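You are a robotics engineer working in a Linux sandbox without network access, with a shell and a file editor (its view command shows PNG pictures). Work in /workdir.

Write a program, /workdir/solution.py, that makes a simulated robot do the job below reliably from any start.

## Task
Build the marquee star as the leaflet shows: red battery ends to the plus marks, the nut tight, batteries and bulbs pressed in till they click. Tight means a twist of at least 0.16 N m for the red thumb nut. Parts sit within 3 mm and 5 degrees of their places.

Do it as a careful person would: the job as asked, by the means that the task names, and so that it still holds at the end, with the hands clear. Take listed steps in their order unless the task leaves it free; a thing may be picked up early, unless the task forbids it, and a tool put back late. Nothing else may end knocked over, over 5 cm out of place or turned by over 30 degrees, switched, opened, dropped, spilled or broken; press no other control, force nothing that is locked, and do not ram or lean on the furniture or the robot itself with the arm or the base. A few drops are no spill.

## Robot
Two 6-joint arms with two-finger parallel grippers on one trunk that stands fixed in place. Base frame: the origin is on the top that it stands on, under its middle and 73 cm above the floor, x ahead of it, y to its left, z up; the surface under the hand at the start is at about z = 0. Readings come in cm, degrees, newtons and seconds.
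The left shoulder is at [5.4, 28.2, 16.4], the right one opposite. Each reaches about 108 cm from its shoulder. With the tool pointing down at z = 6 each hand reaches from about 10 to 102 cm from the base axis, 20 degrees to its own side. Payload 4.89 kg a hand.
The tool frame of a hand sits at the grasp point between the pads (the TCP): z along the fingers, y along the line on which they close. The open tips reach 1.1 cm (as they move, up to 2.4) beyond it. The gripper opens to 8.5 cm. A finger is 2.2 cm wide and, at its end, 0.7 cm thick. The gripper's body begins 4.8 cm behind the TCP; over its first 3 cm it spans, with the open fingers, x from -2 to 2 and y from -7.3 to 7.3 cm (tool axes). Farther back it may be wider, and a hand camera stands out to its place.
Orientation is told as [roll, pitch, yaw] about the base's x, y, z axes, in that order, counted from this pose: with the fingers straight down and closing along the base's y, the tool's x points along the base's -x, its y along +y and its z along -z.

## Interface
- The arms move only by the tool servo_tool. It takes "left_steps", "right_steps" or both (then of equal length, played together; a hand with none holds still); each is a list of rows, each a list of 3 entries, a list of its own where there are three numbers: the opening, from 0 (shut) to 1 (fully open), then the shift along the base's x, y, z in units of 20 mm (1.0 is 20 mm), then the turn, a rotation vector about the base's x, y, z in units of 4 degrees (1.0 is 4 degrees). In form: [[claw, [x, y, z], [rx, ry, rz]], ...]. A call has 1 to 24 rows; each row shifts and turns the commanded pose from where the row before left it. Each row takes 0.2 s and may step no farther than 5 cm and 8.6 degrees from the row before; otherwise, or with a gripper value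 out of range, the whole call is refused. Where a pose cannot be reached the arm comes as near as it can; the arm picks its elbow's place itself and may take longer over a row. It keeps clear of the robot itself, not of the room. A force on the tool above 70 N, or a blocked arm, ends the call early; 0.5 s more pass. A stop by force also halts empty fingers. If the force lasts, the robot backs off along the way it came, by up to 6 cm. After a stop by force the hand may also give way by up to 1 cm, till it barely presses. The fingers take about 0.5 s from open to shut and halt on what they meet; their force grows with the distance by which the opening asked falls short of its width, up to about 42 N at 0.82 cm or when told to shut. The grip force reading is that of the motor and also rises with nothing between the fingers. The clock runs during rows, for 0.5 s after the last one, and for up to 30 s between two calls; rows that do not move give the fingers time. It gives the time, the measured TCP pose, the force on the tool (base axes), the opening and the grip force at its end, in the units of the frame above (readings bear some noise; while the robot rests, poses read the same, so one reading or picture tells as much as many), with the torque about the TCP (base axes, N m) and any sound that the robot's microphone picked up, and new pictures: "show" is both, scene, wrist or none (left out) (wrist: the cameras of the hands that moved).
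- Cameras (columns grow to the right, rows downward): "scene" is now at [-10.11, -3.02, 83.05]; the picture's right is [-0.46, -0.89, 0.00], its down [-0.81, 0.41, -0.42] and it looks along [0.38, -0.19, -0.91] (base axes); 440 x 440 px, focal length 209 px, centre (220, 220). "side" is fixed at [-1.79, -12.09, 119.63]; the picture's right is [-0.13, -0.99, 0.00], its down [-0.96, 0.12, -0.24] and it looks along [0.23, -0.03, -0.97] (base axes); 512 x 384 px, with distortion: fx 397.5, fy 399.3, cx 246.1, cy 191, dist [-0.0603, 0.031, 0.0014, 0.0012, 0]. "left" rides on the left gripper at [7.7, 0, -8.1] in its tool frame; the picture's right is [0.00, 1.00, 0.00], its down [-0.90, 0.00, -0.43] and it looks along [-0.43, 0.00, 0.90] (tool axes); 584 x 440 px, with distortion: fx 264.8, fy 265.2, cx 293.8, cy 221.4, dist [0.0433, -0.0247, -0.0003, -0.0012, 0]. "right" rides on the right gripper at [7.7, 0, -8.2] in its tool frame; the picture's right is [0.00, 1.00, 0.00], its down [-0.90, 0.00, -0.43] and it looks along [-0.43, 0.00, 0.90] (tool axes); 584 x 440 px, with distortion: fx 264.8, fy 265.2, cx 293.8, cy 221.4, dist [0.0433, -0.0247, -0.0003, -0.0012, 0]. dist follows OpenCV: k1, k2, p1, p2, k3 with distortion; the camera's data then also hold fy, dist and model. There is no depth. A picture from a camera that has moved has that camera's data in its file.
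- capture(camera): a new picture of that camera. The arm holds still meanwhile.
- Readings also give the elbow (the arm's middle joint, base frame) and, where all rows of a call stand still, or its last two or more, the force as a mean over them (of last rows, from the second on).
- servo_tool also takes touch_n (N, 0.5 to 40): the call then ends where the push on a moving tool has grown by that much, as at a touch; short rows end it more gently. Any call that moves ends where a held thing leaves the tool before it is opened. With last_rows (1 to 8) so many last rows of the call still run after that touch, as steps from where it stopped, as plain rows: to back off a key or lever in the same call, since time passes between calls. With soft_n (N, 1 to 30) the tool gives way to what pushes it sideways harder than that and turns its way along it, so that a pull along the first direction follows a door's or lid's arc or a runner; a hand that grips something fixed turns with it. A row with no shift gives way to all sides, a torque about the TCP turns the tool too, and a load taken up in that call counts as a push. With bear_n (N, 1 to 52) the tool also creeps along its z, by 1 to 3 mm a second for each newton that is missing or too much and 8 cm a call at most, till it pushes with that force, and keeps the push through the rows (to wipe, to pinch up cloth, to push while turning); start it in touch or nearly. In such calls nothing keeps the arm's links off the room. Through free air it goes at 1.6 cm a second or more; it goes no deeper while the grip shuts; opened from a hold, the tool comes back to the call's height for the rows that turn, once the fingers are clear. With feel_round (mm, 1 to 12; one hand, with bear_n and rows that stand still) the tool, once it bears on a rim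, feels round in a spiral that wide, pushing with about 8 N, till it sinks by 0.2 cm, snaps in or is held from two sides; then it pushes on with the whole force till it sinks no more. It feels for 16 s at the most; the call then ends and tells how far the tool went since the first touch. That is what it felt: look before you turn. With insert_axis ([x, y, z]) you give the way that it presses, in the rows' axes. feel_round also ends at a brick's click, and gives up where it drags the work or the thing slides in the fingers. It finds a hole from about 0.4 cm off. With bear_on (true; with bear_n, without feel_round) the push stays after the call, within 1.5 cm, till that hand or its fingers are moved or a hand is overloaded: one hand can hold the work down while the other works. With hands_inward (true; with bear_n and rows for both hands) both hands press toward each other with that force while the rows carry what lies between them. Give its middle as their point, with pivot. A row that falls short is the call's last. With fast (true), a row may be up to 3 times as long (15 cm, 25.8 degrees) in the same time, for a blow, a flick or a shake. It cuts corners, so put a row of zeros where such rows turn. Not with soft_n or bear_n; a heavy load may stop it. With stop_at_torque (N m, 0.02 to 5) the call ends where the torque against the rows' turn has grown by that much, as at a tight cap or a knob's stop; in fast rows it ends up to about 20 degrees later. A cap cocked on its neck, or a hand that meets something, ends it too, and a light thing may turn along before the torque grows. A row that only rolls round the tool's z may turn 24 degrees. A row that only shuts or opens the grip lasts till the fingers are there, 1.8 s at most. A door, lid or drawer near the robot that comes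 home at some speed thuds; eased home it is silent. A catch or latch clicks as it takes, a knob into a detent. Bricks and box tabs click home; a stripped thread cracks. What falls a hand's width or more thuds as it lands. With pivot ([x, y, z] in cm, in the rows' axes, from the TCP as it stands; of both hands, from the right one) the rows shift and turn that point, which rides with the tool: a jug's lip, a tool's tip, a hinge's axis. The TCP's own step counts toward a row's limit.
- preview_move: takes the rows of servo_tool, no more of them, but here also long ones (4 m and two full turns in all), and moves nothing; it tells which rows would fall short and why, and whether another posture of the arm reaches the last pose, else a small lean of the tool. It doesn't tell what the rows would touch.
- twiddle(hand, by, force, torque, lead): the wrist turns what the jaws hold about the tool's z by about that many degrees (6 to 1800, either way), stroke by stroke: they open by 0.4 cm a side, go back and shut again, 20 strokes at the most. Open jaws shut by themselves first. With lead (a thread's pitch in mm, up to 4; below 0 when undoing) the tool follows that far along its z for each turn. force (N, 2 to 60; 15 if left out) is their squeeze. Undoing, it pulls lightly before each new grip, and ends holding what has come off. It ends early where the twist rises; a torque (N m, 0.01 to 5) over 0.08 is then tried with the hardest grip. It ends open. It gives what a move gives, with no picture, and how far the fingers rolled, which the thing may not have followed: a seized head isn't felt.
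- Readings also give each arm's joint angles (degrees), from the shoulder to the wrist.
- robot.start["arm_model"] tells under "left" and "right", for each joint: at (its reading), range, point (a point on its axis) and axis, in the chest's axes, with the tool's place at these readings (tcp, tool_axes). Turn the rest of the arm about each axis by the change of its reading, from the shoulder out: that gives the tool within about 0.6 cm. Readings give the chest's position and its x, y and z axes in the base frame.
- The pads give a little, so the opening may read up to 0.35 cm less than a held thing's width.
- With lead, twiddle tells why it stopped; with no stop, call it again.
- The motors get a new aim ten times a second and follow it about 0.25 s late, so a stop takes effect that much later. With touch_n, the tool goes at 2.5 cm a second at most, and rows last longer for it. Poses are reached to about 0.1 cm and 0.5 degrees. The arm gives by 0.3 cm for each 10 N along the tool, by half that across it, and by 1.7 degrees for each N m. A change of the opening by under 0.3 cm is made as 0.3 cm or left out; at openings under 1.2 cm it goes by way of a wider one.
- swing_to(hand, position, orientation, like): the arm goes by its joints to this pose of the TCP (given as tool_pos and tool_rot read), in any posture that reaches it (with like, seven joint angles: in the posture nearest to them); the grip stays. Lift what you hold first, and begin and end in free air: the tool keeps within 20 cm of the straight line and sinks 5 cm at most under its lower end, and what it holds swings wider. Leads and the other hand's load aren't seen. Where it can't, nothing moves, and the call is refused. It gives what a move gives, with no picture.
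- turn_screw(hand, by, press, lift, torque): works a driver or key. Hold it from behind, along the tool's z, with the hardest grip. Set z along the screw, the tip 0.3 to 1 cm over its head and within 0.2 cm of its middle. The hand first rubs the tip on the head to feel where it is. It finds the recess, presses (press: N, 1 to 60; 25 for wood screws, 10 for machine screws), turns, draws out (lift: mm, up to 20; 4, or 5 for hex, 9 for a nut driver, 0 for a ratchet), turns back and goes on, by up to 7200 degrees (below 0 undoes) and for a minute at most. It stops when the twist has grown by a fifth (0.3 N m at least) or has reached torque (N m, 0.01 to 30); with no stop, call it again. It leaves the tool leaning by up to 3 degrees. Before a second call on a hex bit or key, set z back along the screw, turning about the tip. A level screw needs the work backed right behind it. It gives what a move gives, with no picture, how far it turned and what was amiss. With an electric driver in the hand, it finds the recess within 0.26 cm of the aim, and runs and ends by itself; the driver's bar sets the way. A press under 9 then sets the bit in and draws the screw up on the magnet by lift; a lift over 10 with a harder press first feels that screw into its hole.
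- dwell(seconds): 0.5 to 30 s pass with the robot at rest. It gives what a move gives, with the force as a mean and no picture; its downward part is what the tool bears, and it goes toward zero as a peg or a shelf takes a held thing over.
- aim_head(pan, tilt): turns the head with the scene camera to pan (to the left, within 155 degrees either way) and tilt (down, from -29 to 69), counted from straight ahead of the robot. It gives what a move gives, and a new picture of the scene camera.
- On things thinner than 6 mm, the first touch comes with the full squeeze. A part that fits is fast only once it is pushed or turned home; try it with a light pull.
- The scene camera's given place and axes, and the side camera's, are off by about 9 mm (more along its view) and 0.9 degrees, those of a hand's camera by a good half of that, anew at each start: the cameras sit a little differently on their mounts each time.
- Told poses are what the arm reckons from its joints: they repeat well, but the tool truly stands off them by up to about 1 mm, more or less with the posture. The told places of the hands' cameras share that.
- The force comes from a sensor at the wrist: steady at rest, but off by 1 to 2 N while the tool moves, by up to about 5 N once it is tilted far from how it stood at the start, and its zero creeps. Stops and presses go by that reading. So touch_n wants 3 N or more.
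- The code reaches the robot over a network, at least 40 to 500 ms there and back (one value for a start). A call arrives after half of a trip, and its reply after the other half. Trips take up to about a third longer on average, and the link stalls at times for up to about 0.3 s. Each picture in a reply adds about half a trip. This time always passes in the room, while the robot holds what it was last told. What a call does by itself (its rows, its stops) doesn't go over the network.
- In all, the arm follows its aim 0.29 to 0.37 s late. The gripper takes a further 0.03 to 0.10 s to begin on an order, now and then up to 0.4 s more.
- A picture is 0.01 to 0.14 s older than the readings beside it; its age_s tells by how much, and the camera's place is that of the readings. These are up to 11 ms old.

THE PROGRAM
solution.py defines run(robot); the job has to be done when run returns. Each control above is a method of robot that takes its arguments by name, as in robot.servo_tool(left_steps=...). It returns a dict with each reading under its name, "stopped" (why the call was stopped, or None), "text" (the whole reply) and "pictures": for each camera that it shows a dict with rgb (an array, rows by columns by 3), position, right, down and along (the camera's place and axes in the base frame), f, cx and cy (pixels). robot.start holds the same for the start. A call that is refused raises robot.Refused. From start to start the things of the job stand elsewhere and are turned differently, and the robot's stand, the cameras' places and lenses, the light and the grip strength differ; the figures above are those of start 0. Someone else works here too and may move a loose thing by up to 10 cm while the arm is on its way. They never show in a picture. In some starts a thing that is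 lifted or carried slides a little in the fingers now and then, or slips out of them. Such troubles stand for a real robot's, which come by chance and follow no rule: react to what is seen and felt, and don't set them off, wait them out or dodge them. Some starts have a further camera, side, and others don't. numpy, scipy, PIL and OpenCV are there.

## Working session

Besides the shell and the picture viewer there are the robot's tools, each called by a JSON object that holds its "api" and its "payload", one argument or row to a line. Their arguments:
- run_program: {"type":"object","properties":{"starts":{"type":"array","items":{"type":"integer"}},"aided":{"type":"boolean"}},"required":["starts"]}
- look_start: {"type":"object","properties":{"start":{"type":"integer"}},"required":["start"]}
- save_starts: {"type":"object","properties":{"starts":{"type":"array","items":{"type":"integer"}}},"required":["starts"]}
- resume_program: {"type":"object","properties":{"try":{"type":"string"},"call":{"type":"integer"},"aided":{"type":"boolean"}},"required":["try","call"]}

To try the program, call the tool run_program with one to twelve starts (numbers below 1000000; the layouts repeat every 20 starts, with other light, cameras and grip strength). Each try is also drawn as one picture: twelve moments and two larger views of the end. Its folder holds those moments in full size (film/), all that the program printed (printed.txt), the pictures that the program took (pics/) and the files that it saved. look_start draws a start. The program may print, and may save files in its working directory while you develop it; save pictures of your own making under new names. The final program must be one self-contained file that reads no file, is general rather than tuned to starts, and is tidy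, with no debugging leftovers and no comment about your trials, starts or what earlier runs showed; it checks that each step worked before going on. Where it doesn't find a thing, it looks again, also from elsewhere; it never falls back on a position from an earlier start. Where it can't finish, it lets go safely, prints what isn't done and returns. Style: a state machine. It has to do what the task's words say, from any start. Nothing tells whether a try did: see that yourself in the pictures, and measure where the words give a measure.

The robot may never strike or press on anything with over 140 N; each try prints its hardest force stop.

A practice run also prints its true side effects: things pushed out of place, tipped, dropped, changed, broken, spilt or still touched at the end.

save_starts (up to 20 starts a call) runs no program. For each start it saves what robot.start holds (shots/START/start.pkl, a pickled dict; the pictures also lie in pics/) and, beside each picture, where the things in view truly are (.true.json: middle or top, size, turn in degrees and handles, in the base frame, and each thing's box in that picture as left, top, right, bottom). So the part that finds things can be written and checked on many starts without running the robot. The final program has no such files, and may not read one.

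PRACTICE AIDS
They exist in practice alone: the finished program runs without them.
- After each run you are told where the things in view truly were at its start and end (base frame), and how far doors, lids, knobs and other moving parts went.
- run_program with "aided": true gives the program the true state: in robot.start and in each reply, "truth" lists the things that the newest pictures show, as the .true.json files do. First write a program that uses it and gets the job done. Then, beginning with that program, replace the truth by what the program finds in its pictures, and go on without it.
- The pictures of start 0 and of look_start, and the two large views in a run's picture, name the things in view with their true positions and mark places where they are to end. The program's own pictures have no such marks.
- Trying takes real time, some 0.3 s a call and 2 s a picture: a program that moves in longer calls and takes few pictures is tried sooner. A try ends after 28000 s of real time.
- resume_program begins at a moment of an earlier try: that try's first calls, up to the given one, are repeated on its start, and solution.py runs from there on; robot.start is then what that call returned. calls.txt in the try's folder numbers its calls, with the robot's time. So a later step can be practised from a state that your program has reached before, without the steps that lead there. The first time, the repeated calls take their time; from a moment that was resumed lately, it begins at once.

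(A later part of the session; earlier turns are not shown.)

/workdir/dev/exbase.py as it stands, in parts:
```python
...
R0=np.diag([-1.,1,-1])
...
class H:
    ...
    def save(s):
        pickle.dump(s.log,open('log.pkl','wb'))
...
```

```bash
cd /workdir; ls runs/004_start0; head -38 runs/004_start0/printed.txt | cut -c1-110; python3 - <<'E'
import pickle
L=pickle.load(open('runs/004_start0/log.pkl','rb'))
for t,r in L:
    if t in('face','trayL'): print(t,r['text'].split('chest')[0][-330:].replace('\n',' | ') if 0 else [l for l in r['text'].split('\n') if not l.startswith(('left_','right_','chest','head','t:'))], r['right_joint angles'] if t=='face' else r['left_joint angles'])
E
```

```text
calls.txt
film
film.png
log.pkl
pics
printed.txt
solution.py
 right t 1.7 [35.05, -26.04, 25.01] [0.0, -0.2, 0.0] F [0.2, -0.1, 0.0] M [0.03, 0.04, 0.0] w 8.53 0.1 None {}
zero right t 2.9 [34.99, -26.0, 25.01] [0.0, 0.0, 0.0] F [0.3, 0.0, -0.1] M [0.01, 0.04, 0.0] w 8.53 0.1 None 
zero right t 4.1 [34.99, -26.0, 25.01] [0.0, 0.0, 0.0] F [0.4, -0.3, -0.2] M [0.06, 0.06, 0.0] w 8.53 0.1 None
zero right t 5.3 [34.99, -26.0, 25.01] [0.0, 0.0, 0.0] F [0.4, -0.1, 0.0] M [0.03, 0.06, 0.0] w 8.53 0.0 None 
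+0.04x right t 6.6 [35.08, -26.03, 25.0] [0.0, 0.0, 0.0] F [0.5, 0.0, 0.1] M [0.0, 0.07, 0.01] w 8.53 0.1 None
+0.04x right t 7.8 [35.06, -26.02, 25.0] [0.0, 0.0, 0.0] F [0.4, -0.1, -0.1] M [0.03, 0.06, 0.01] w 8.53 0.0 N
+0.04x right t 9.0 [35.06, -26.02, 25.0] [0.0, 0.0, 0.0] F [0.3, 0.0, 0.1] M [-0.01, 0.04, 0.01] w 8.53 0.1 No
+0.04x right t 10.2 [35.21, -25.97, 24.98] [0.0, 0.0, 0.0] F [0.0, 0.0, 0.3] M [-0.01, -0.01, 0.0] w 8.53 0.1 
-0.04x right t 11.4 [35.21, -25.98, 24.98] [0.0, 0.0, 0.0] F [-0.2, -0.1, 0.3] M [0.01, -0.03, 0.0] w 8.53 0.1
-0.04x right t 12.6 [35.1, -26.0, 25.01] [0.0, 0.0, 0.0] F [0.6, 0.0, 0.2] M [0.0, 0.08, 0.0] w 8.53 0.0 None 
-0.04x right t 13.8 [35.11, -25.99, 25.01] [0.0, 0.0, 0.0] F [0.2, 0.0, 0.1] M [0.0, 0.02, 0.0] w 8.53 0.0 Non
-0.04x right t 15.0 [35.01, -25.97, 24.99] [0.0, 0.0, 0.0] F [0.2, 0.2, 0.3] M [-0.03, 0.01, 0.0] w 8.53 0.1 N
+8y right t 16.4 [35.01, -18.01, 25.01] [-0.3, 0.1, 7.7] F [0.2, -0.3, -0.1] M [0.05, 0.0, -0.01] w 8.53 0.0 N
zero right t 18.0 [35.01, -18.01, 25.0] [-0.1, 0.0, 8.2] F [0.2, -0.4, 0.1] M [0.05, 0.0, 0.0] w 8.53 0.1 None
-8y right t 19.4 [35.04, -26.0, 25.01] [0.2, 0.0, 0.3] F [0.2, 0.7, 0.2] M [-0.12, 0.04, 0.0] w 8.53 0.0 None 
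zero right t 21.1 [35.01, -26.01, 25.0] [0.0, 0.0, 0.3] F [0.4, 0.8, -0.1] M [-0.12, 0.06, 0.0] w 8.53 0.0 Non
+8y right t 22.4 [34.98, -18.05, 25.04] [-0.2, 0.1, 7.7] F [0.2, -0.4, 0.1] M [0.08, 0.01, 0.01] w 8.53 0.1 No
zero right t 24.1 [34.98, -18.05, 25.04] [0.0, 0.0, 7.7] F [0.2, -0.4, 0.0] M [0.06, 0.0, 0.0] w 8.53 0.0 None
-8y right t 25.5 [35.01, -26.0, 25.03] [0.4, -0.1, 0.0] F [-0.1, 0.4, 0.2] M [-0.06, -0.01, 0.0] w 8.53 0.0 No
zero right t 27.1 [35.01, -26.0, 25.02] [0.2, 0.0, 0.0] F [0.1, 0.4, 0.1] M [-0.05, 0.02, 0.01] w 8.53 0.0 Non
tray right t 28.9 [38.66, -25.98, 13.17] [-0.4, 22.1, -0.1] F [0.4, -0.3, -0.9] M [0.07, 0.08, -0.02] w 8.53 0
tray right t 30.7 [33.79, -26.09, 15.48] [0.1, -0.2, 0.0] F [0.2, 0.0, 0.0] M [0.02, 0.01, -0.01] w 8.53 0.1 N
tray right t 32.2 [34.73, -25.98, 10.6] [0.0, 0.1, 0.0] F [0.1, -0.1, 0.6] M [0.01, -0.01, 0.02] w 8.53 0.1 No
tray right t 34.6 [34.53, -21.97, 12.67] [0.1, 9.9, 45.2] F [0.1, -0.5, -0.3] M [0.08, 0.0, 0.0] w 8.53 0.0 No
tray right t 36.9 [30.54, -22.33, 13.53] [-0.1, 0.2, 90.0] F [0.6, 0.4, -0.1] M [-0.03, 0.08, 0.0] w 8.53 0.1 
tray right t 39.0 [30.48, -17.72, 10.83] [-0.3, 24.9, 89.7] F [0.1, -1.1, 0.9] M [0.21, -0.03, 0.02] w 8.53 0.
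tray right t 41.4 [26.5, -21.97, 12.63] [0.2, 10.3, 135.0] F [0.1, 0.3, 0.5] M [-0.03, 0.02, 0.0] w 8.53 0.0 N
tray right t 44.0 [30.51, -25.46, 14.2] [-0.2, -15.3, 90.2] F [-0.4, 0.5, -0.5] M [-0.05, -0.06, -0.02] w 8.53
tray right t 47.5 [30.06, -25.94, 14.11] [0.4, -20.0, -0.2] F [-0.7, 0.2, 1.4] M [-0.04, -0.02, -0.01] w 8.53 
tray right t 50.1 [34.41, -29.95, 12.63] [-0.2, 9.8, -45.0] F [0.2, 0.4, -0.3] M [-0.05, 0.02, 0.0] w 8.53 0.1
tray right t 52.5 [30.53, -29.7, 13.43] [0.0, 0.1, -90.0] F [0.4, 0.0, 0.3] M [0.01, 0.03, 0.0] w 8.53 0.1 Non
tray right t 54.4 [30.5, -34.25, 10.93] [0.1, 25.2, -89.6] F [0.0, 0.7, -0.6] M [-0.04, 0.02, -0.02] w 8.53 0.
tray right t 55.8 [30.3, -34.04, 11.0] [-0.4, 24.2, -92.3] F [-0.1, 0.3, -0.4] M [0.0, -0.03, -0.03] w 8.53 0.
tray right t 58.0 [30.43, -26.59, 14.04] [0.3, -14.9, -90.2] F [0.4, -0.7, 0.0] M [0.08, 0.02, 0.0] w 8.53 0.1
tray right t 61.7 [40.28, -25.97, 9.22] [0.3, 35.1, 0.3] F [1.1, -0.1, -1.5] M [0.06, 0.22, 0.0] w 8.53 0.0 No
 right t 64.0 [34.91, -25.99, 20.03] [-0.2, -0.1, -0.1] F [0.4, 0.1, -0.3] M [0.0, 0.04, -0.01] w 8.53 0.0 Non
 right t 66.8 [27.98, -59.99, 20.02] [0.0, -0.1, 0.0] F [0.0, 0.4, 0.4] M [-0.07, -0.01, 0.01] w 8.53 0.0 None
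face right t 68.7 [32.56, -63.13, 12.76] [0.0, 22.2, 0.0] F [0.6, 0.0, -1.3] M [0.03, 0.13, 0.01] w 8.53 0.1 N
face ["right joints allow a turn about the tool's z of: [220.0, -120.0]"] [-49.5, -4.7, 0.0, 127.1, 107.6, 106.7, -47.3]
face ["right joints allow a turn about the tool's z of: [240.0, -100.0]"] [-69.7, -24.1, 0.0, 141.4, 117.2, 89.9, -69.7]
face ["right joints allow a turn about the tool's z of: [190.0, -160.0]"] [-75.2, -21.8, 0.0, 140.2, 118.4, 90.0, -15.1]
face ["right joints allow a turn about the tool's z of: [130.0, -210.0]"] [-83.1, -26.8, 0.0, 142.7, 115.9, 89.9, 36.7]
face ["right joints allow a turn about the tool's z of: [150.0, -190.0]"] [-67.2, -43.6, 0.0, 157.2, 136.9, 99.6, 21.3]
face ["right hand out of reach, approached as far as the arm can: row 3 (row 3: the arm would meet the robot's body; short by 0.1 cm and 8.0 degrees)", "right joints allow a turn about the tool's z of: [170.0, -170.0]"] [-76.1, -50.5, 0.0, 158.5, 132.6, 90.7, -0.4]
face ["right joints allow a turn about the tool's z of: [290.0, -50.0]"] [-70.3, -30.8, 0.0, 144.3, 113.5, 89.9, -120.0]
trayL ["left joints allow a turn about the tool's z of: [220.0, -120.0]"] [49.4, 44.8, 0.0, 57.1, 88.2, 74.9, 47.7]
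trayL ['left hand out of reach, approached as far as the arm can: row 10 (row 10: the arm would meet the other arm; short by 0.7 cm and 8.0 degrees)', "left joints allow a turn about the tool's z of: [160.0, -60.0]"] [58.2, 40.9, 0.0, 61.6, 97.3, 87.2, -8.7]
trayL ['left hand out of reach, approached as far as the arm can: row 1 (row 1: the arm would meet the other arm; short by 1.7 cm and 8.0 degrees)', "left joints allow a turn about the tool's z of: [160.0, -60.0]"] [58.2, 40.9, 0.0, 61.6, 97.3, 87.2, -8.6]
trayL ['left hand out of reach, approached as far as the arm can: row 1 (row 1: the arm would meet the other arm; short by 0.6 cm and 7.0 degrees)', "left joints allow a turn about the tool's z of: [160.0, -60.0]"] [58.2, 40.9, 0.0, 61.6, 97.3, 87.2, -8.6]
```

```bash
cd /workdir; cat > dev/lib.py <<'E'
import pickle, cv2, numpy as np
from scipy.spatial.transform import Rotation as Rot
from scipy.optimize import least_squares
def views(run,tag=None):
    out=[]
    for t,r in pickle.load(open(f'/workdir/runs/{run}/log.pkl','rb')):
        if tag is None or t==tag:
            for c,p in r['pictures'].items():
                p=dict(p); p['cam']=c; p['reply']=r; p['tag']=t; out.append(p)
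    return out
def crop(p,box,sc,gain=1.3):
    x0,y0,x1,y1=box
    im=p['rgb'][y0:y1,x0:x1,::-1]
    return cv2.resize(np.clip(im*gain,0,255).astype('u1'),None,fx=sc,fy=sc,interpolation=cv2.INTER_CUBIC)
def sheet(ims,cols,out='/workdir/view/a.png'):
    h=max(i.shape[0] for i in ims); w=max(i.shape[1] for i in ims)
    ims=[cv2.copyMakeBorder(i,0,h-i.shape[0],0,w-i.shape[1],0) for i in ims]
    while len(ims)%cols: ims.append(np.zeros_like(ims[0]))
    cv2.imwrite(out,np.vstack([np.hstack(ims[i:i+cols]) for i in range(0,len(ims),cols)]))
E
cd dev; python3 -c "
from lib import *
V=views('004_start0','tray')
sheet([crop(V[i],(150,50,440,300),3.2) for i in (2,7,8,11)],2)
"
```

```text
(no output)
```

View /workdir/view/a.png

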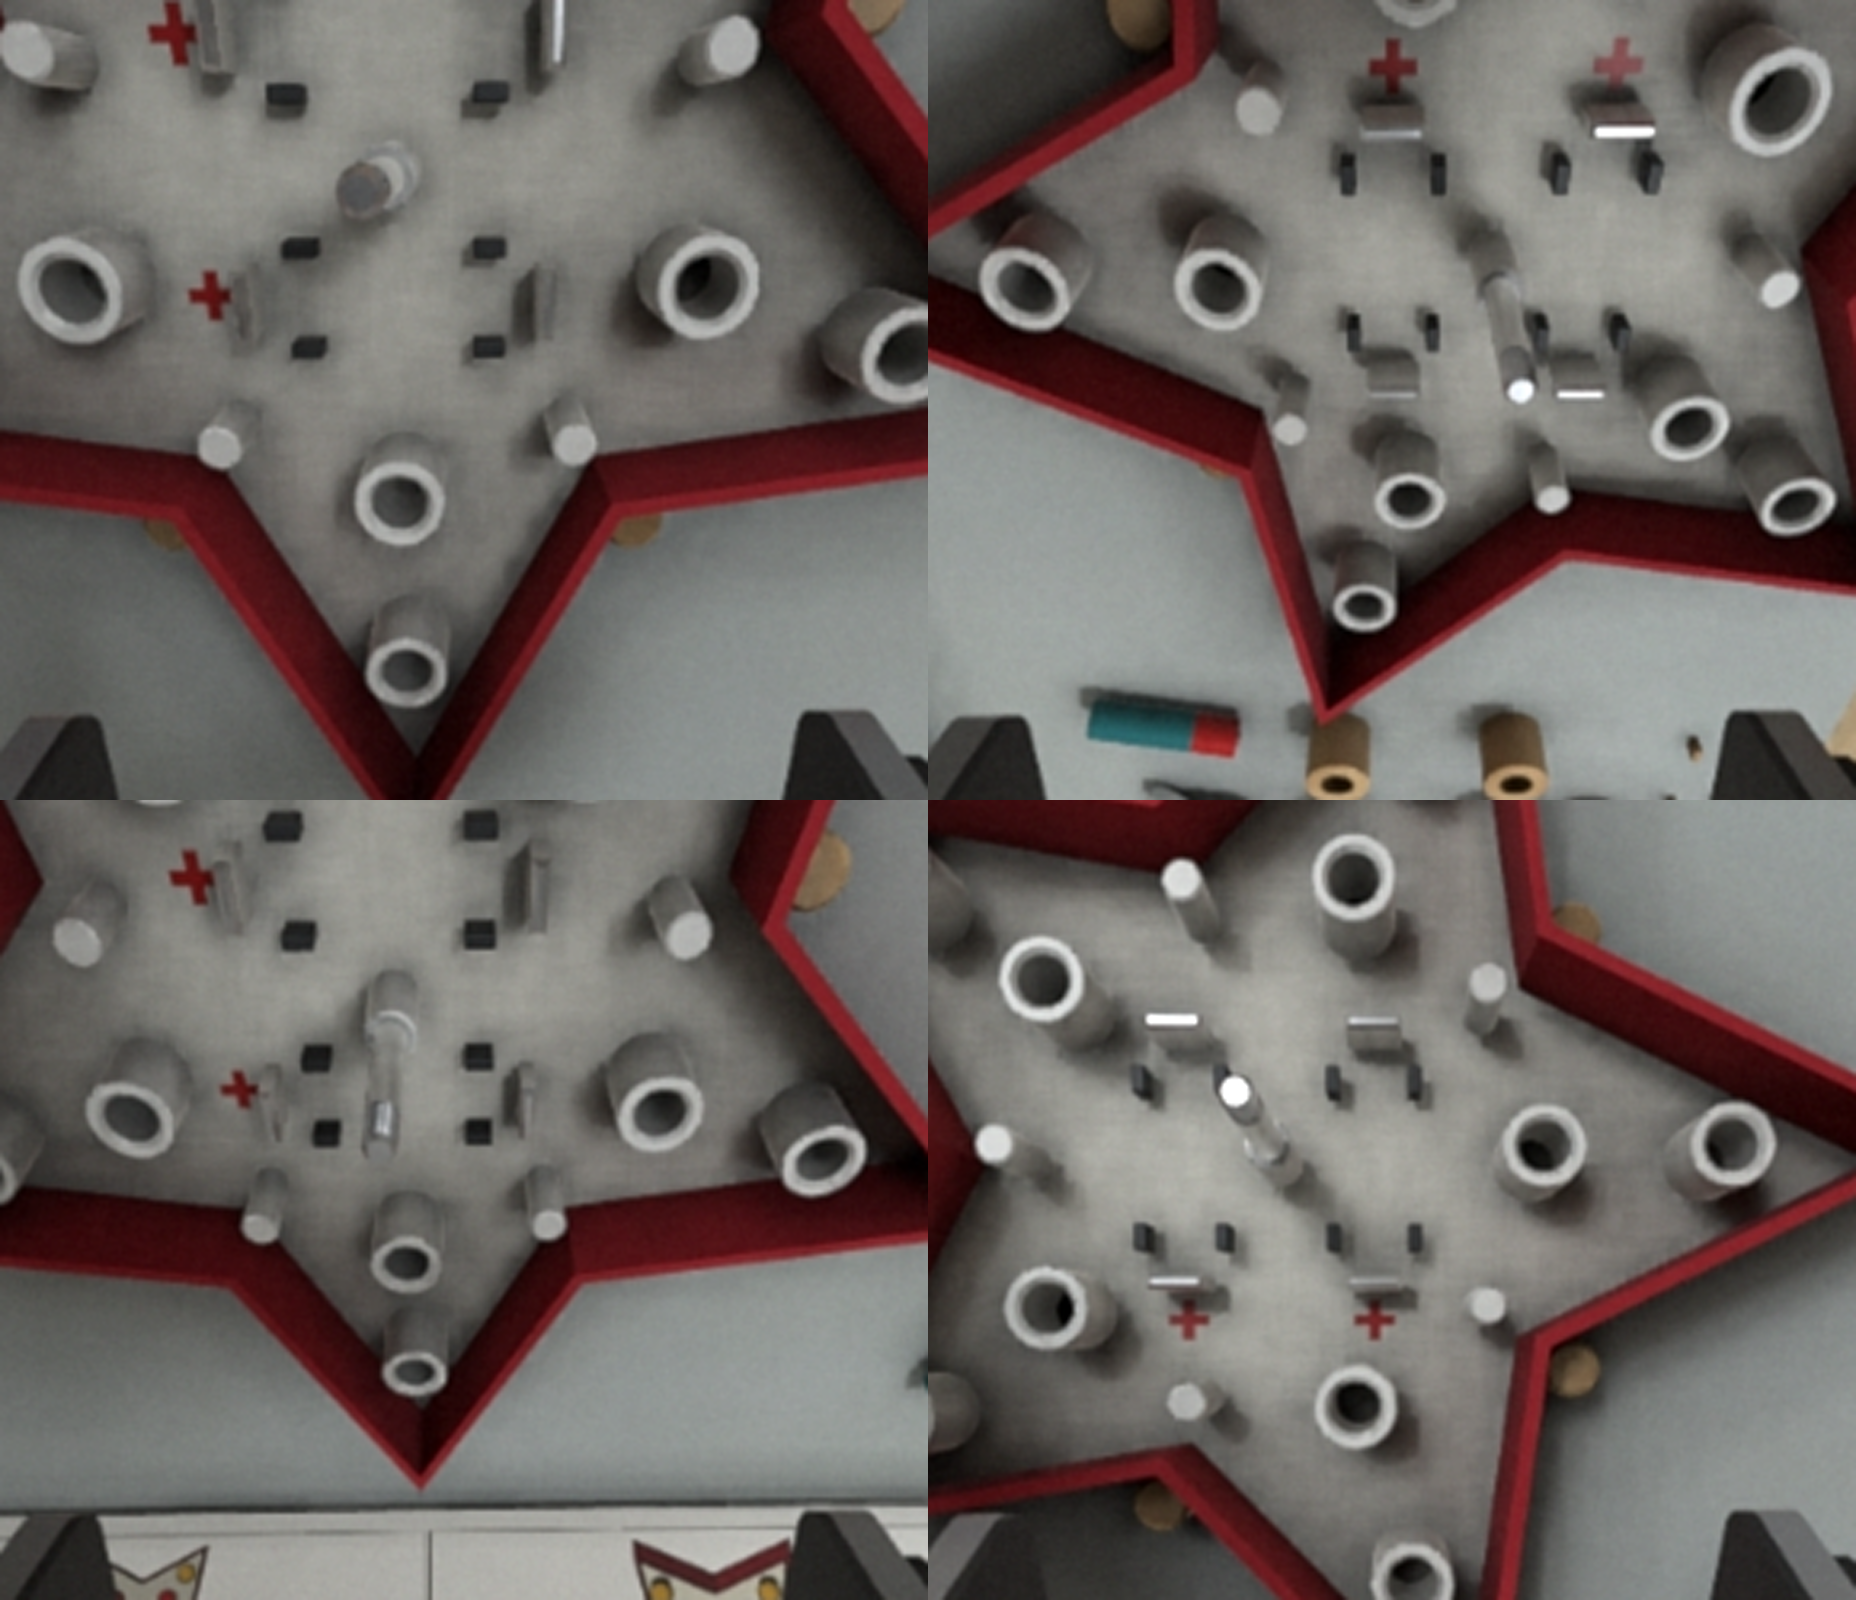

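```bash
cd /workdir/dev; cat >> lib.py <<'E'

class Cam:
    def __init__(s,p,fix=np.zeros(6)):
        s.p=p; s.rgb=p['rgb']
        R=np.array([p['right'],p['down'],p['along']],float).T
        U,_,Vt=np.linalg.svd(R); s.R0=U@Vt; s.C0=np.array(p['position'],float)
        s.f=np.array([p['f'],p.get('fy',p['f'])]); s.c=np.array([p['cx'],p['cy']]); s.k=np.array(p.get('dist',np.zeros(5)),float)
        s.set(fix)
    def set(s,fix):
        s.C=s.C0+s.R0@fix[:3]; s.R=s.R0@Rot.from_rotvec(fix[3:6]).as_matrix(); return s
    def proj(s,X):
        d=(np.asarray(X,float)-s.C)@s.R; x=d[...,0]/d[...,2]; y=d[...,1]/d[...,2]
        k1,k2,p1,p2,k3=s.k; r2=x*x+y*y; f=1+k1*r2+k2*r2*r2
        return np.stack([x*f+2*p1*x*y+p2*(r2+2*x*x), y*f+p1*(r2+2*y*y)+2*p2*x*y],-1)*s.f+s.c
    def ray(s,uv):
        uv=np.asarray(uv,float)
        K=np.array([[s.f[0],0,s.c[0]],[0,s.f[1],s.c[1]],[0,0,1]])
        n=cv2.undistortPoints(uv.reshape(-1,1,2),K,s.k).reshape(uv.shape)
        d=np.concatenate([n,np.ones(n.shape[:-1]+(1,))],-1)@s.R.T
        return d/np.linalg.norm(d,axis=-1,keepdims=True)
    def onz(s,uv,z):
        d=s.ray(uv); return s.C+d*((z-s.C[2])/d[...,2])[...,None]
    def plane(s,P,half,res,img=None,A=np.eye(3)):
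        g=np.arange(-round(half/res),round(half/res)+1)*res
        X=np.asarray(P,float)+g[:,None,None]*A[:,0]+g[None,:,None]*A[:,1]
        uv=s.proj(X).astype('f4')
        return cv2.remap(s.rgb if img is None else img,uv[...,0],uv[...,1],cv2.INTER_CUBIC)
def ring(cam,P,r0,r1,search,img,res=0.04,out=0.2):
    n=round((r1+out)/res); g=np.arange(-n,n+1)*res; r=np.hypot(g[:,None],g[None])
    T=cv2.GaussianBlur(((r>r0)&(r<r1)).astype('f4'),(0,0),1.2)
    M=(r<r1+out).astype('f4')
    I=cam.plane(P,(n+round(search/res))*res,res,img)
    S=np.nan_to_num(cv2.matchTemplate(I,T,cv2.TM_CCOEFF_NORMED,mask=M),nan=0,posinf=0,neginf=0)
    i,j=np.unravel_index(S.argmax(),S.shape)
    if not(0<i<len(S)-1 and 0<j<len(S)-1): return None,0
    di=(S[i-1,j]-S[i+1,j])/(2*(S[i-1,j]-2*S[i,j]+S[i+1,j])); dj=(S[i,j-1]-S[i,j+1])/(2*(S[i,j-1]-2*S[i,j]+S[i,j+1]))
    m=(len(S)-1)/2
    return cam.proj(np.array(P)+[(i+di-m)*res,(j+dj-m)*res,0]),S[i,j]
def top(cam,P,half,res,step=1,gain=1.3):
    im=np.clip(cam.plane(P,half,res)[::-1,::-1,::-1]*gain,0,255).astype('u1').copy()
    n=round(half/res)
    for k in np.arange(-int(half/step),int(half/step)+1):
        q=int(n+k*step/res)
        for m in np.arange(-int(half/step),int(half/step)+1):
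            cv2.circle(im,(q,int(n+m*step/res)),1 if k and m else 2,(0,255,0),-1)
    return im
E
python3 -c "
from lib import *
V=[Cam(p) for p in views('004_start0','tray')]
sheet([top(V[i],[30,-26,3.5],13,0.03) for i in (0,11)],2)
"
```

```text
(no output)
```

View /workdir/view/a.png

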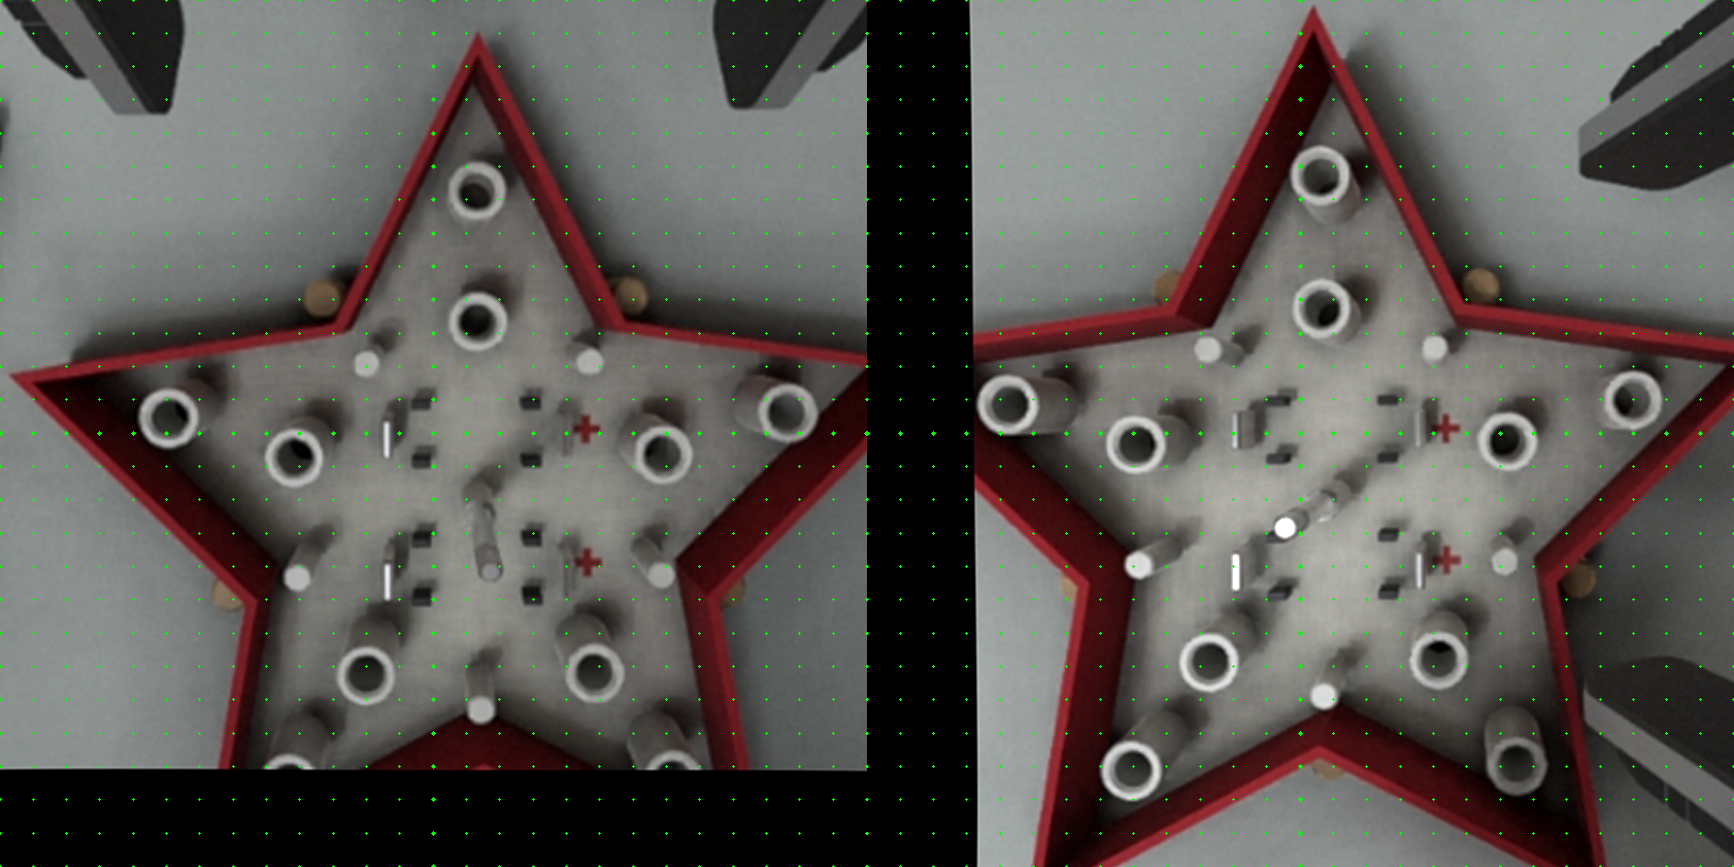

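```bash
cd /workdir/dev; cat > ba.py <<'E'
from lib import *
def star(c,yaw,r1,r2):
    a=np.radians(yaw+72*np.arange(5))
    return np.vstack([np.c_[c[0]+r*np.cos(a),c[1]+r*np.sin(a),np.full(5,c[2])] for r in (r1,r2)])
def solve(V,q0,rr,imgf,name):
    q=np.r_[np.zeros(6),q0]
    for search in (1.0,0.4):
        obs=[]
        for v in V:
            v.set(q[:6]); img=imgf(v)
            for k,P in enumerate(star(q[6:9],*q[9:12])):
                uv,s=ring(v,P,*rr,search,img)
                if uv is not None and s>0.65: obs.append((v,k,uv,s))
        def res(q):
            X=star(q[6:9],*q[9:12])
            for v in V: v.set(q[:6])
            return np.concatenate([v.proj(X[k])-uv for v,k,uv,s in obs])
        r=least_squares(res,q,loss='soft_l1',f_scale=0.7); q=r.x
        print(name,len(obs),'rms',np.sqrt(np.mean(r.fun**2)).round(3),'t',q[:3].round(3),'w',np.degrees(q[3:6]).round(2),q[6:].round(3),'score',np.mean([o[3] for o in obs]).round(2))
    X=star(q[6:9],*q[9:12])
    for v in V:
        e=[v.onz(uv,q[8])-X[k] for w,k,uv,s in obs if w is v]
        if e: print('   ',v.p['reply'][v.p['cam']+'_tool_rot'],len(e),np.mean(e,0)[:2].round(3),np.std(e,0)[:2].round(3))
    return q
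if __name__=='__main__':
    g=lambda v:v.rgb.astype('f4').min(2)
    V=[Cam(p) for p in views('004_start0','tray')]
    q=solve(V,[27.6,-27.4,3.5,0.5,5.85,9.8],(0.58,0.86),g,'right'); np.save('q_right.npy',q)
    V=[Cam(p) for p in views('004_start0','trayL')]
    q=solve(V,[27.6,-27.4,3.5,0.5,5.85,9.8],(0.58,0.86),g,'left')
E
python3 ba.py
```

```text
right 121 rms 0.214 t [0.194 0.166 0.739] w [-0.59 -0.19  0.41] [ 2.8130e+01 -2.7154e+01  3.3000e+00 -1.0000e-02  5.6490e+00  9.4820e+00] score 0.87
right 129 rms 0.214 t [0.193 0.183 0.72 ] w [-0.56 -0.21  0.49] [ 28.124 -27.152   3.31   -0.087   5.654   9.491] score 0.88
    [-0.4, 22.1, -0.1] 8 [-0.017  0.004] [0.009 0.01 ]
    [0.1, -0.2, 0.0] 8 [-0.001  0.005] [0.007 0.005]
    [0.0, 0.1, 0.0] 6 [0.003 0.005] [0.006 0.003]
    [0.1, 9.9, 45.2] 8 [ 0.009 -0.004] [0.007 0.007]
    [-0.1, 0.2, 90.0] 9 [-0.001 -0.027] [0.004 0.008]
    [-0.3, 24.9, 89.7] 9 [-0.004  0.001] [0.006 0.004]
    [0.2, 10.3, 135.0] 9 [-0.011 -0.004] [0.005 0.006]
    [-0.2, -15.3, 90.2] 9 [0.015 0.016] [0.007 0.009]
    [0.4, -20.0, -0.2] 8 [-0.006  0.007] [0.006 0.011]
    [-0.2, 9.8, -45.0] 9 [ 0.005 -0.011] [0.012 0.005]
    [0.0, 0.1, -90.0] 9 [0.013 0.013] [0.017 0.012]
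    [0.1, 25.2, -89.6] 10 [0.008 0.016] [0.01  0.009]
    [-0.4, 24.2, -92.3] 10 [-0.023 -0.008] [0.007 0.006]
    [0.3, -14.9, -90.2] 9 [-0.009 -0.016] [0.008 0.013]
    [0.3, 35.1, 0.3] 8 [0.016 0.   ] [0.007 0.006]
left 28 rms 0.075 t [-4.602 -6.238 20.746] w [-0.23  0.24 -0.78] [ 22.768 -31.936 -22.385  -0.287   6.696  11.232] score 0.86Traceback (most recent call last):
  File "/workdir/dev/ba.py", line 30, in <module>
    q=solve(V,[27.6,-27.4,3.5,0.5,5.85,9.8],(0.58,0.86),g,'left')
  File "/workdir/dev/ba.py", line 18, in solve
    r=least_squares(res,q,loss='soft_l1',f_scale=0.7); q=r.x
    return func(*args, **kwargs)
    vector_fun = VectorFunction(
        fun_wrapped,
    ...<6 lines>...
        workers=workers
    )
    self._update_fun()
    ~~~~~~~~~~~~~~~~^^
    self.f = self.fun_wrapped(xp_copy(self.x))
             ~~~~~~~~~~~~~~~~^^^^^^^^^^^^^^^^^
    return np.atleast_1d(self.fun(x))
                         ~~~~~~~~^^^
    return self.f(x, *self.args, **self.kwargs)
           ~~~~~~^^^^^^^^^^^^^^^^^^^^^^^^^^^^^^
  File "/workdir/dev/ba.py", line 17, in res
    return np.concatenate([v.proj(X[k])-uv for v,k,uv,s in obs])
           ~~~~~~~~~~~~~~^^^^^^^^^^^^^^^^^^^^^^^^^^^^^^^^^^^^^^^
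ValueError: need at least one array to concatenate
```

```bash
cd /workdir/dev; cat > m1.py <<'E'
from lib import *
q=np.load('q_right.npy')
V=[Cam(p,q[:6]) for p in views('004_start0','tray')]
c=q[6:8]
def sweep(V,xy,half,zs,res=0.03):
    sc=[]
    for z in zs:
        S=np.array([v.plane([*xy,z],half,res).astype('f4').mean(2) for v in V])
        S=S/np.maximum(S.mean((1,2),keepdims=True),1)
        sc.append(np.mean(np.abs(S-np.median(S,0))))
    return zs[int(np.argmin(sc))]
zs=np.arange(0.8,8,0.05)
for n,d,h in [('plus',(2,-3.2),0.5),('clip',(2.85,1.6),0.35),('contact',(2,2.65),.4),('post',(-5.6,0),0.5),('walltip',(13,0),0.6),('wallin',(-7,0),.4),('stud',(0,0),0.4)]:
    print(n,sweep(V,c+d,h,zs))
def med(z,half=6,res=0.02,cc=c):
    S=np.median([v.plane([*cc,z],half,res) for v in V],0)
    class F: 
        def plane(s,*a): return S
    im=top(F(),None,half,res); cv2.putText(im,str(z),(5,25),0,0.8,(0,255,255),2); return im
sheet([med(1.25),med(2.0),med(2.5),med(3.3),med(3.9,15,0.05),med(6.9)],3)
E
python3 m1.py
```

```text
plus 1.5000000000000007
clip 1.4500000000000006
contact 4.5000000000000036
post 3.400000000000002
walltip 7.100000000000006
wallin 2.7500000000000018
stud 3.3500000000000023
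```

View /workdir/view/a.png

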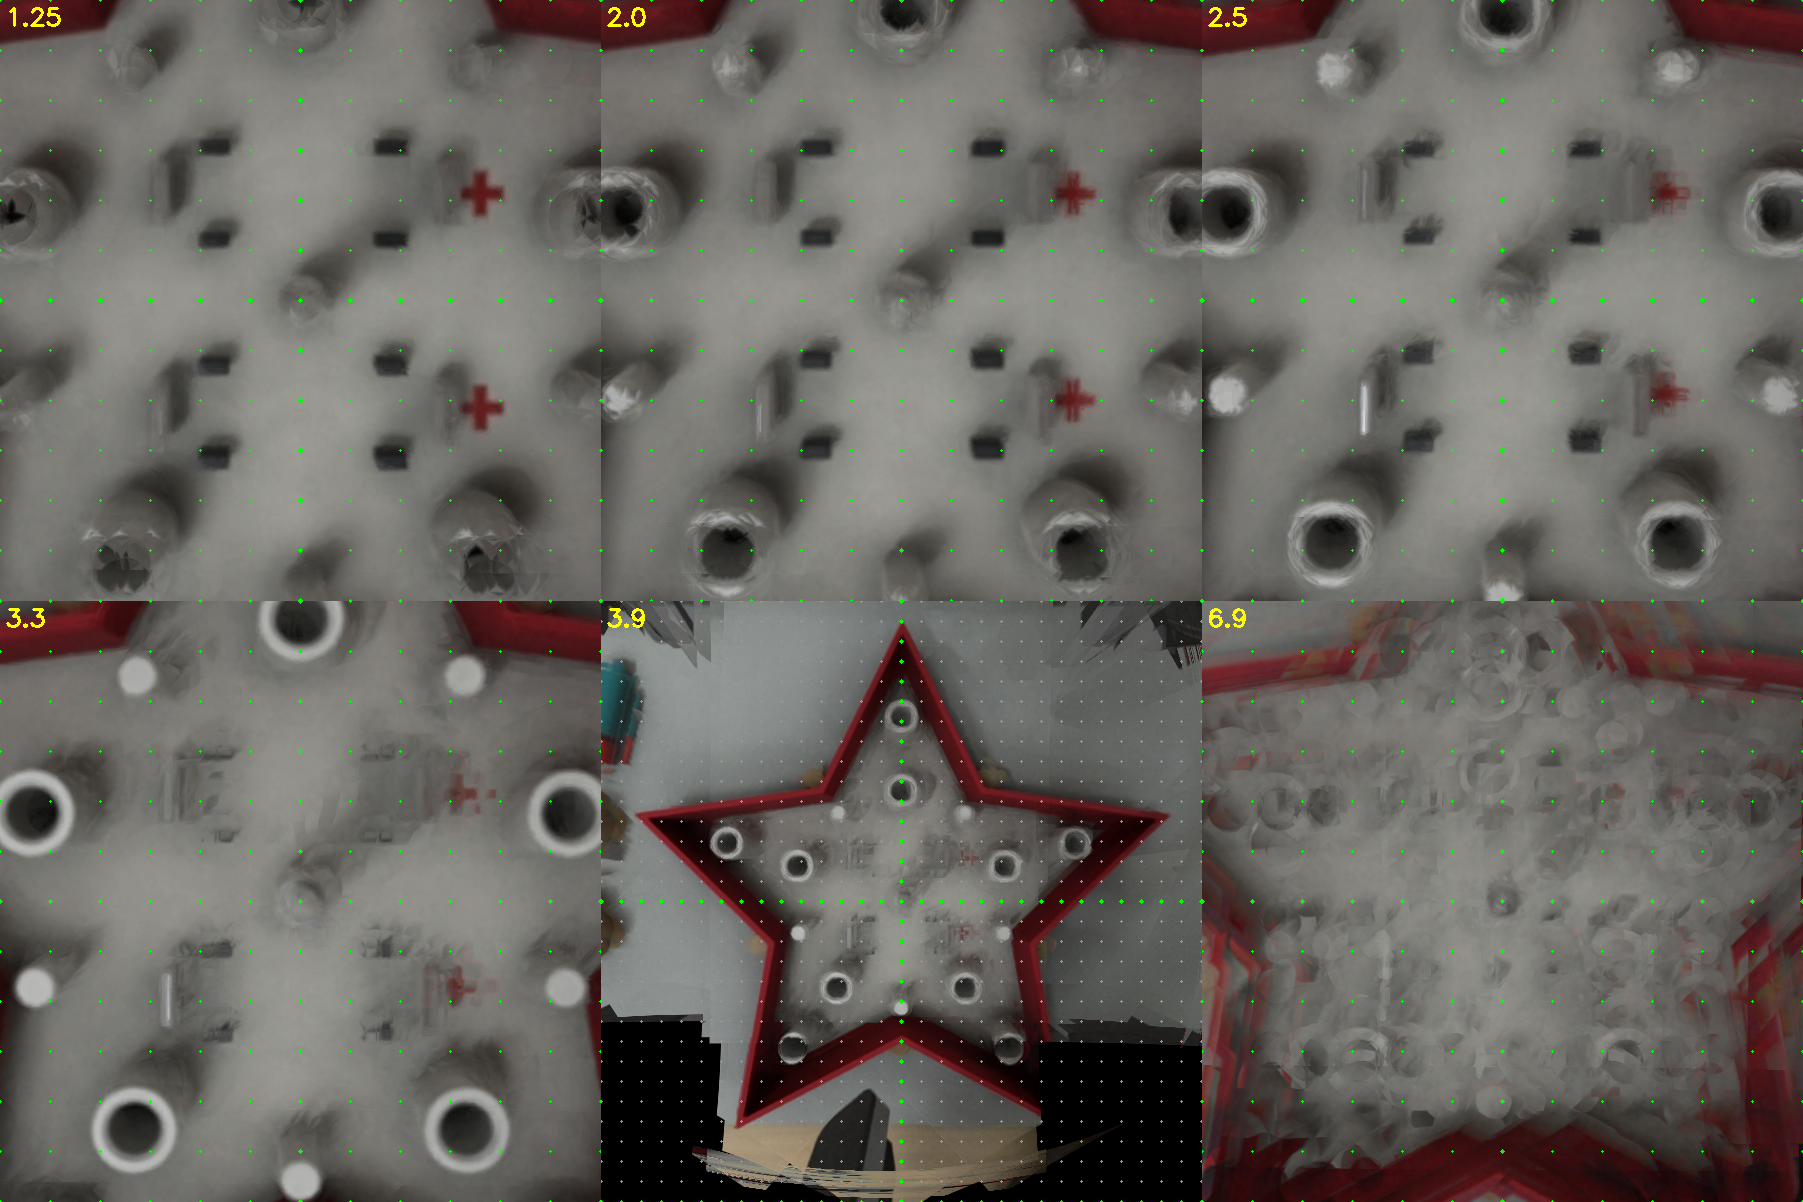

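```bash
cd /workdir/dev; cat > m2.py <<'E'
from lib import *
from ba import *
q=np.load('q_right.npy'); c=q[6:8]
def med(V,cc,z,half=6,res=0.02):
    S=np.median([v.plane([*cc,z],half,res) for v in V],0)
    class F: 
        def plane(s,*a): return S
    im=top(F(),None,half,res); cv2.putText(im,str(z),(5,25),0,0.8,(0,255,255),2); return im
F=[Cam(p,q[:6]) for p in views('004_start0','face')]
def chroma(v):
    a=v.rgb.astype('f4'); return (a[...,0]-a[...,2])/(a.sum(2)+10)
# face rings
qq=np.array([24.4,-63.1,1.2,93,5.65,9.5])
obs=[]
for v in F:
    for k,P in enumerate(star(qq[:3],*qq[3:])):
        uv,s=ring(v,P,0.6,0.9,0.6,chroma(v))
        if uv is not None and s>0.6: obs.append((v,k,uv))
r=least_squares(lambda q:np.concatenate([v.proj(star(q[:3],*q[3:])[k])-uv for v,k,uv in obs]),qq,loss='soft_l1'); print(len(obs),r.x,np.std(r.fun))
fc=r.x[:2]
# left calibration with cups + tray
L=[Cam(p) for p in views('004_start0','cups')]; LT=[Cam(p) for p in views('004_start0','trayL')]
ims=[med(F,fc,1.2,14,0.04),med(F,fc,2.6,3.5,0.01),top(L[0],[27,2,3],14,0.04),top(L[3],[27,2,3],14,0.04)]
sheet(ims,2)
E
python3 m2.py
```

```text
7 [ 23.86093586 -64.56661389   1.18581303  92.60397697   6.71458657
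   9.5       ] 0.20037092296827774
```

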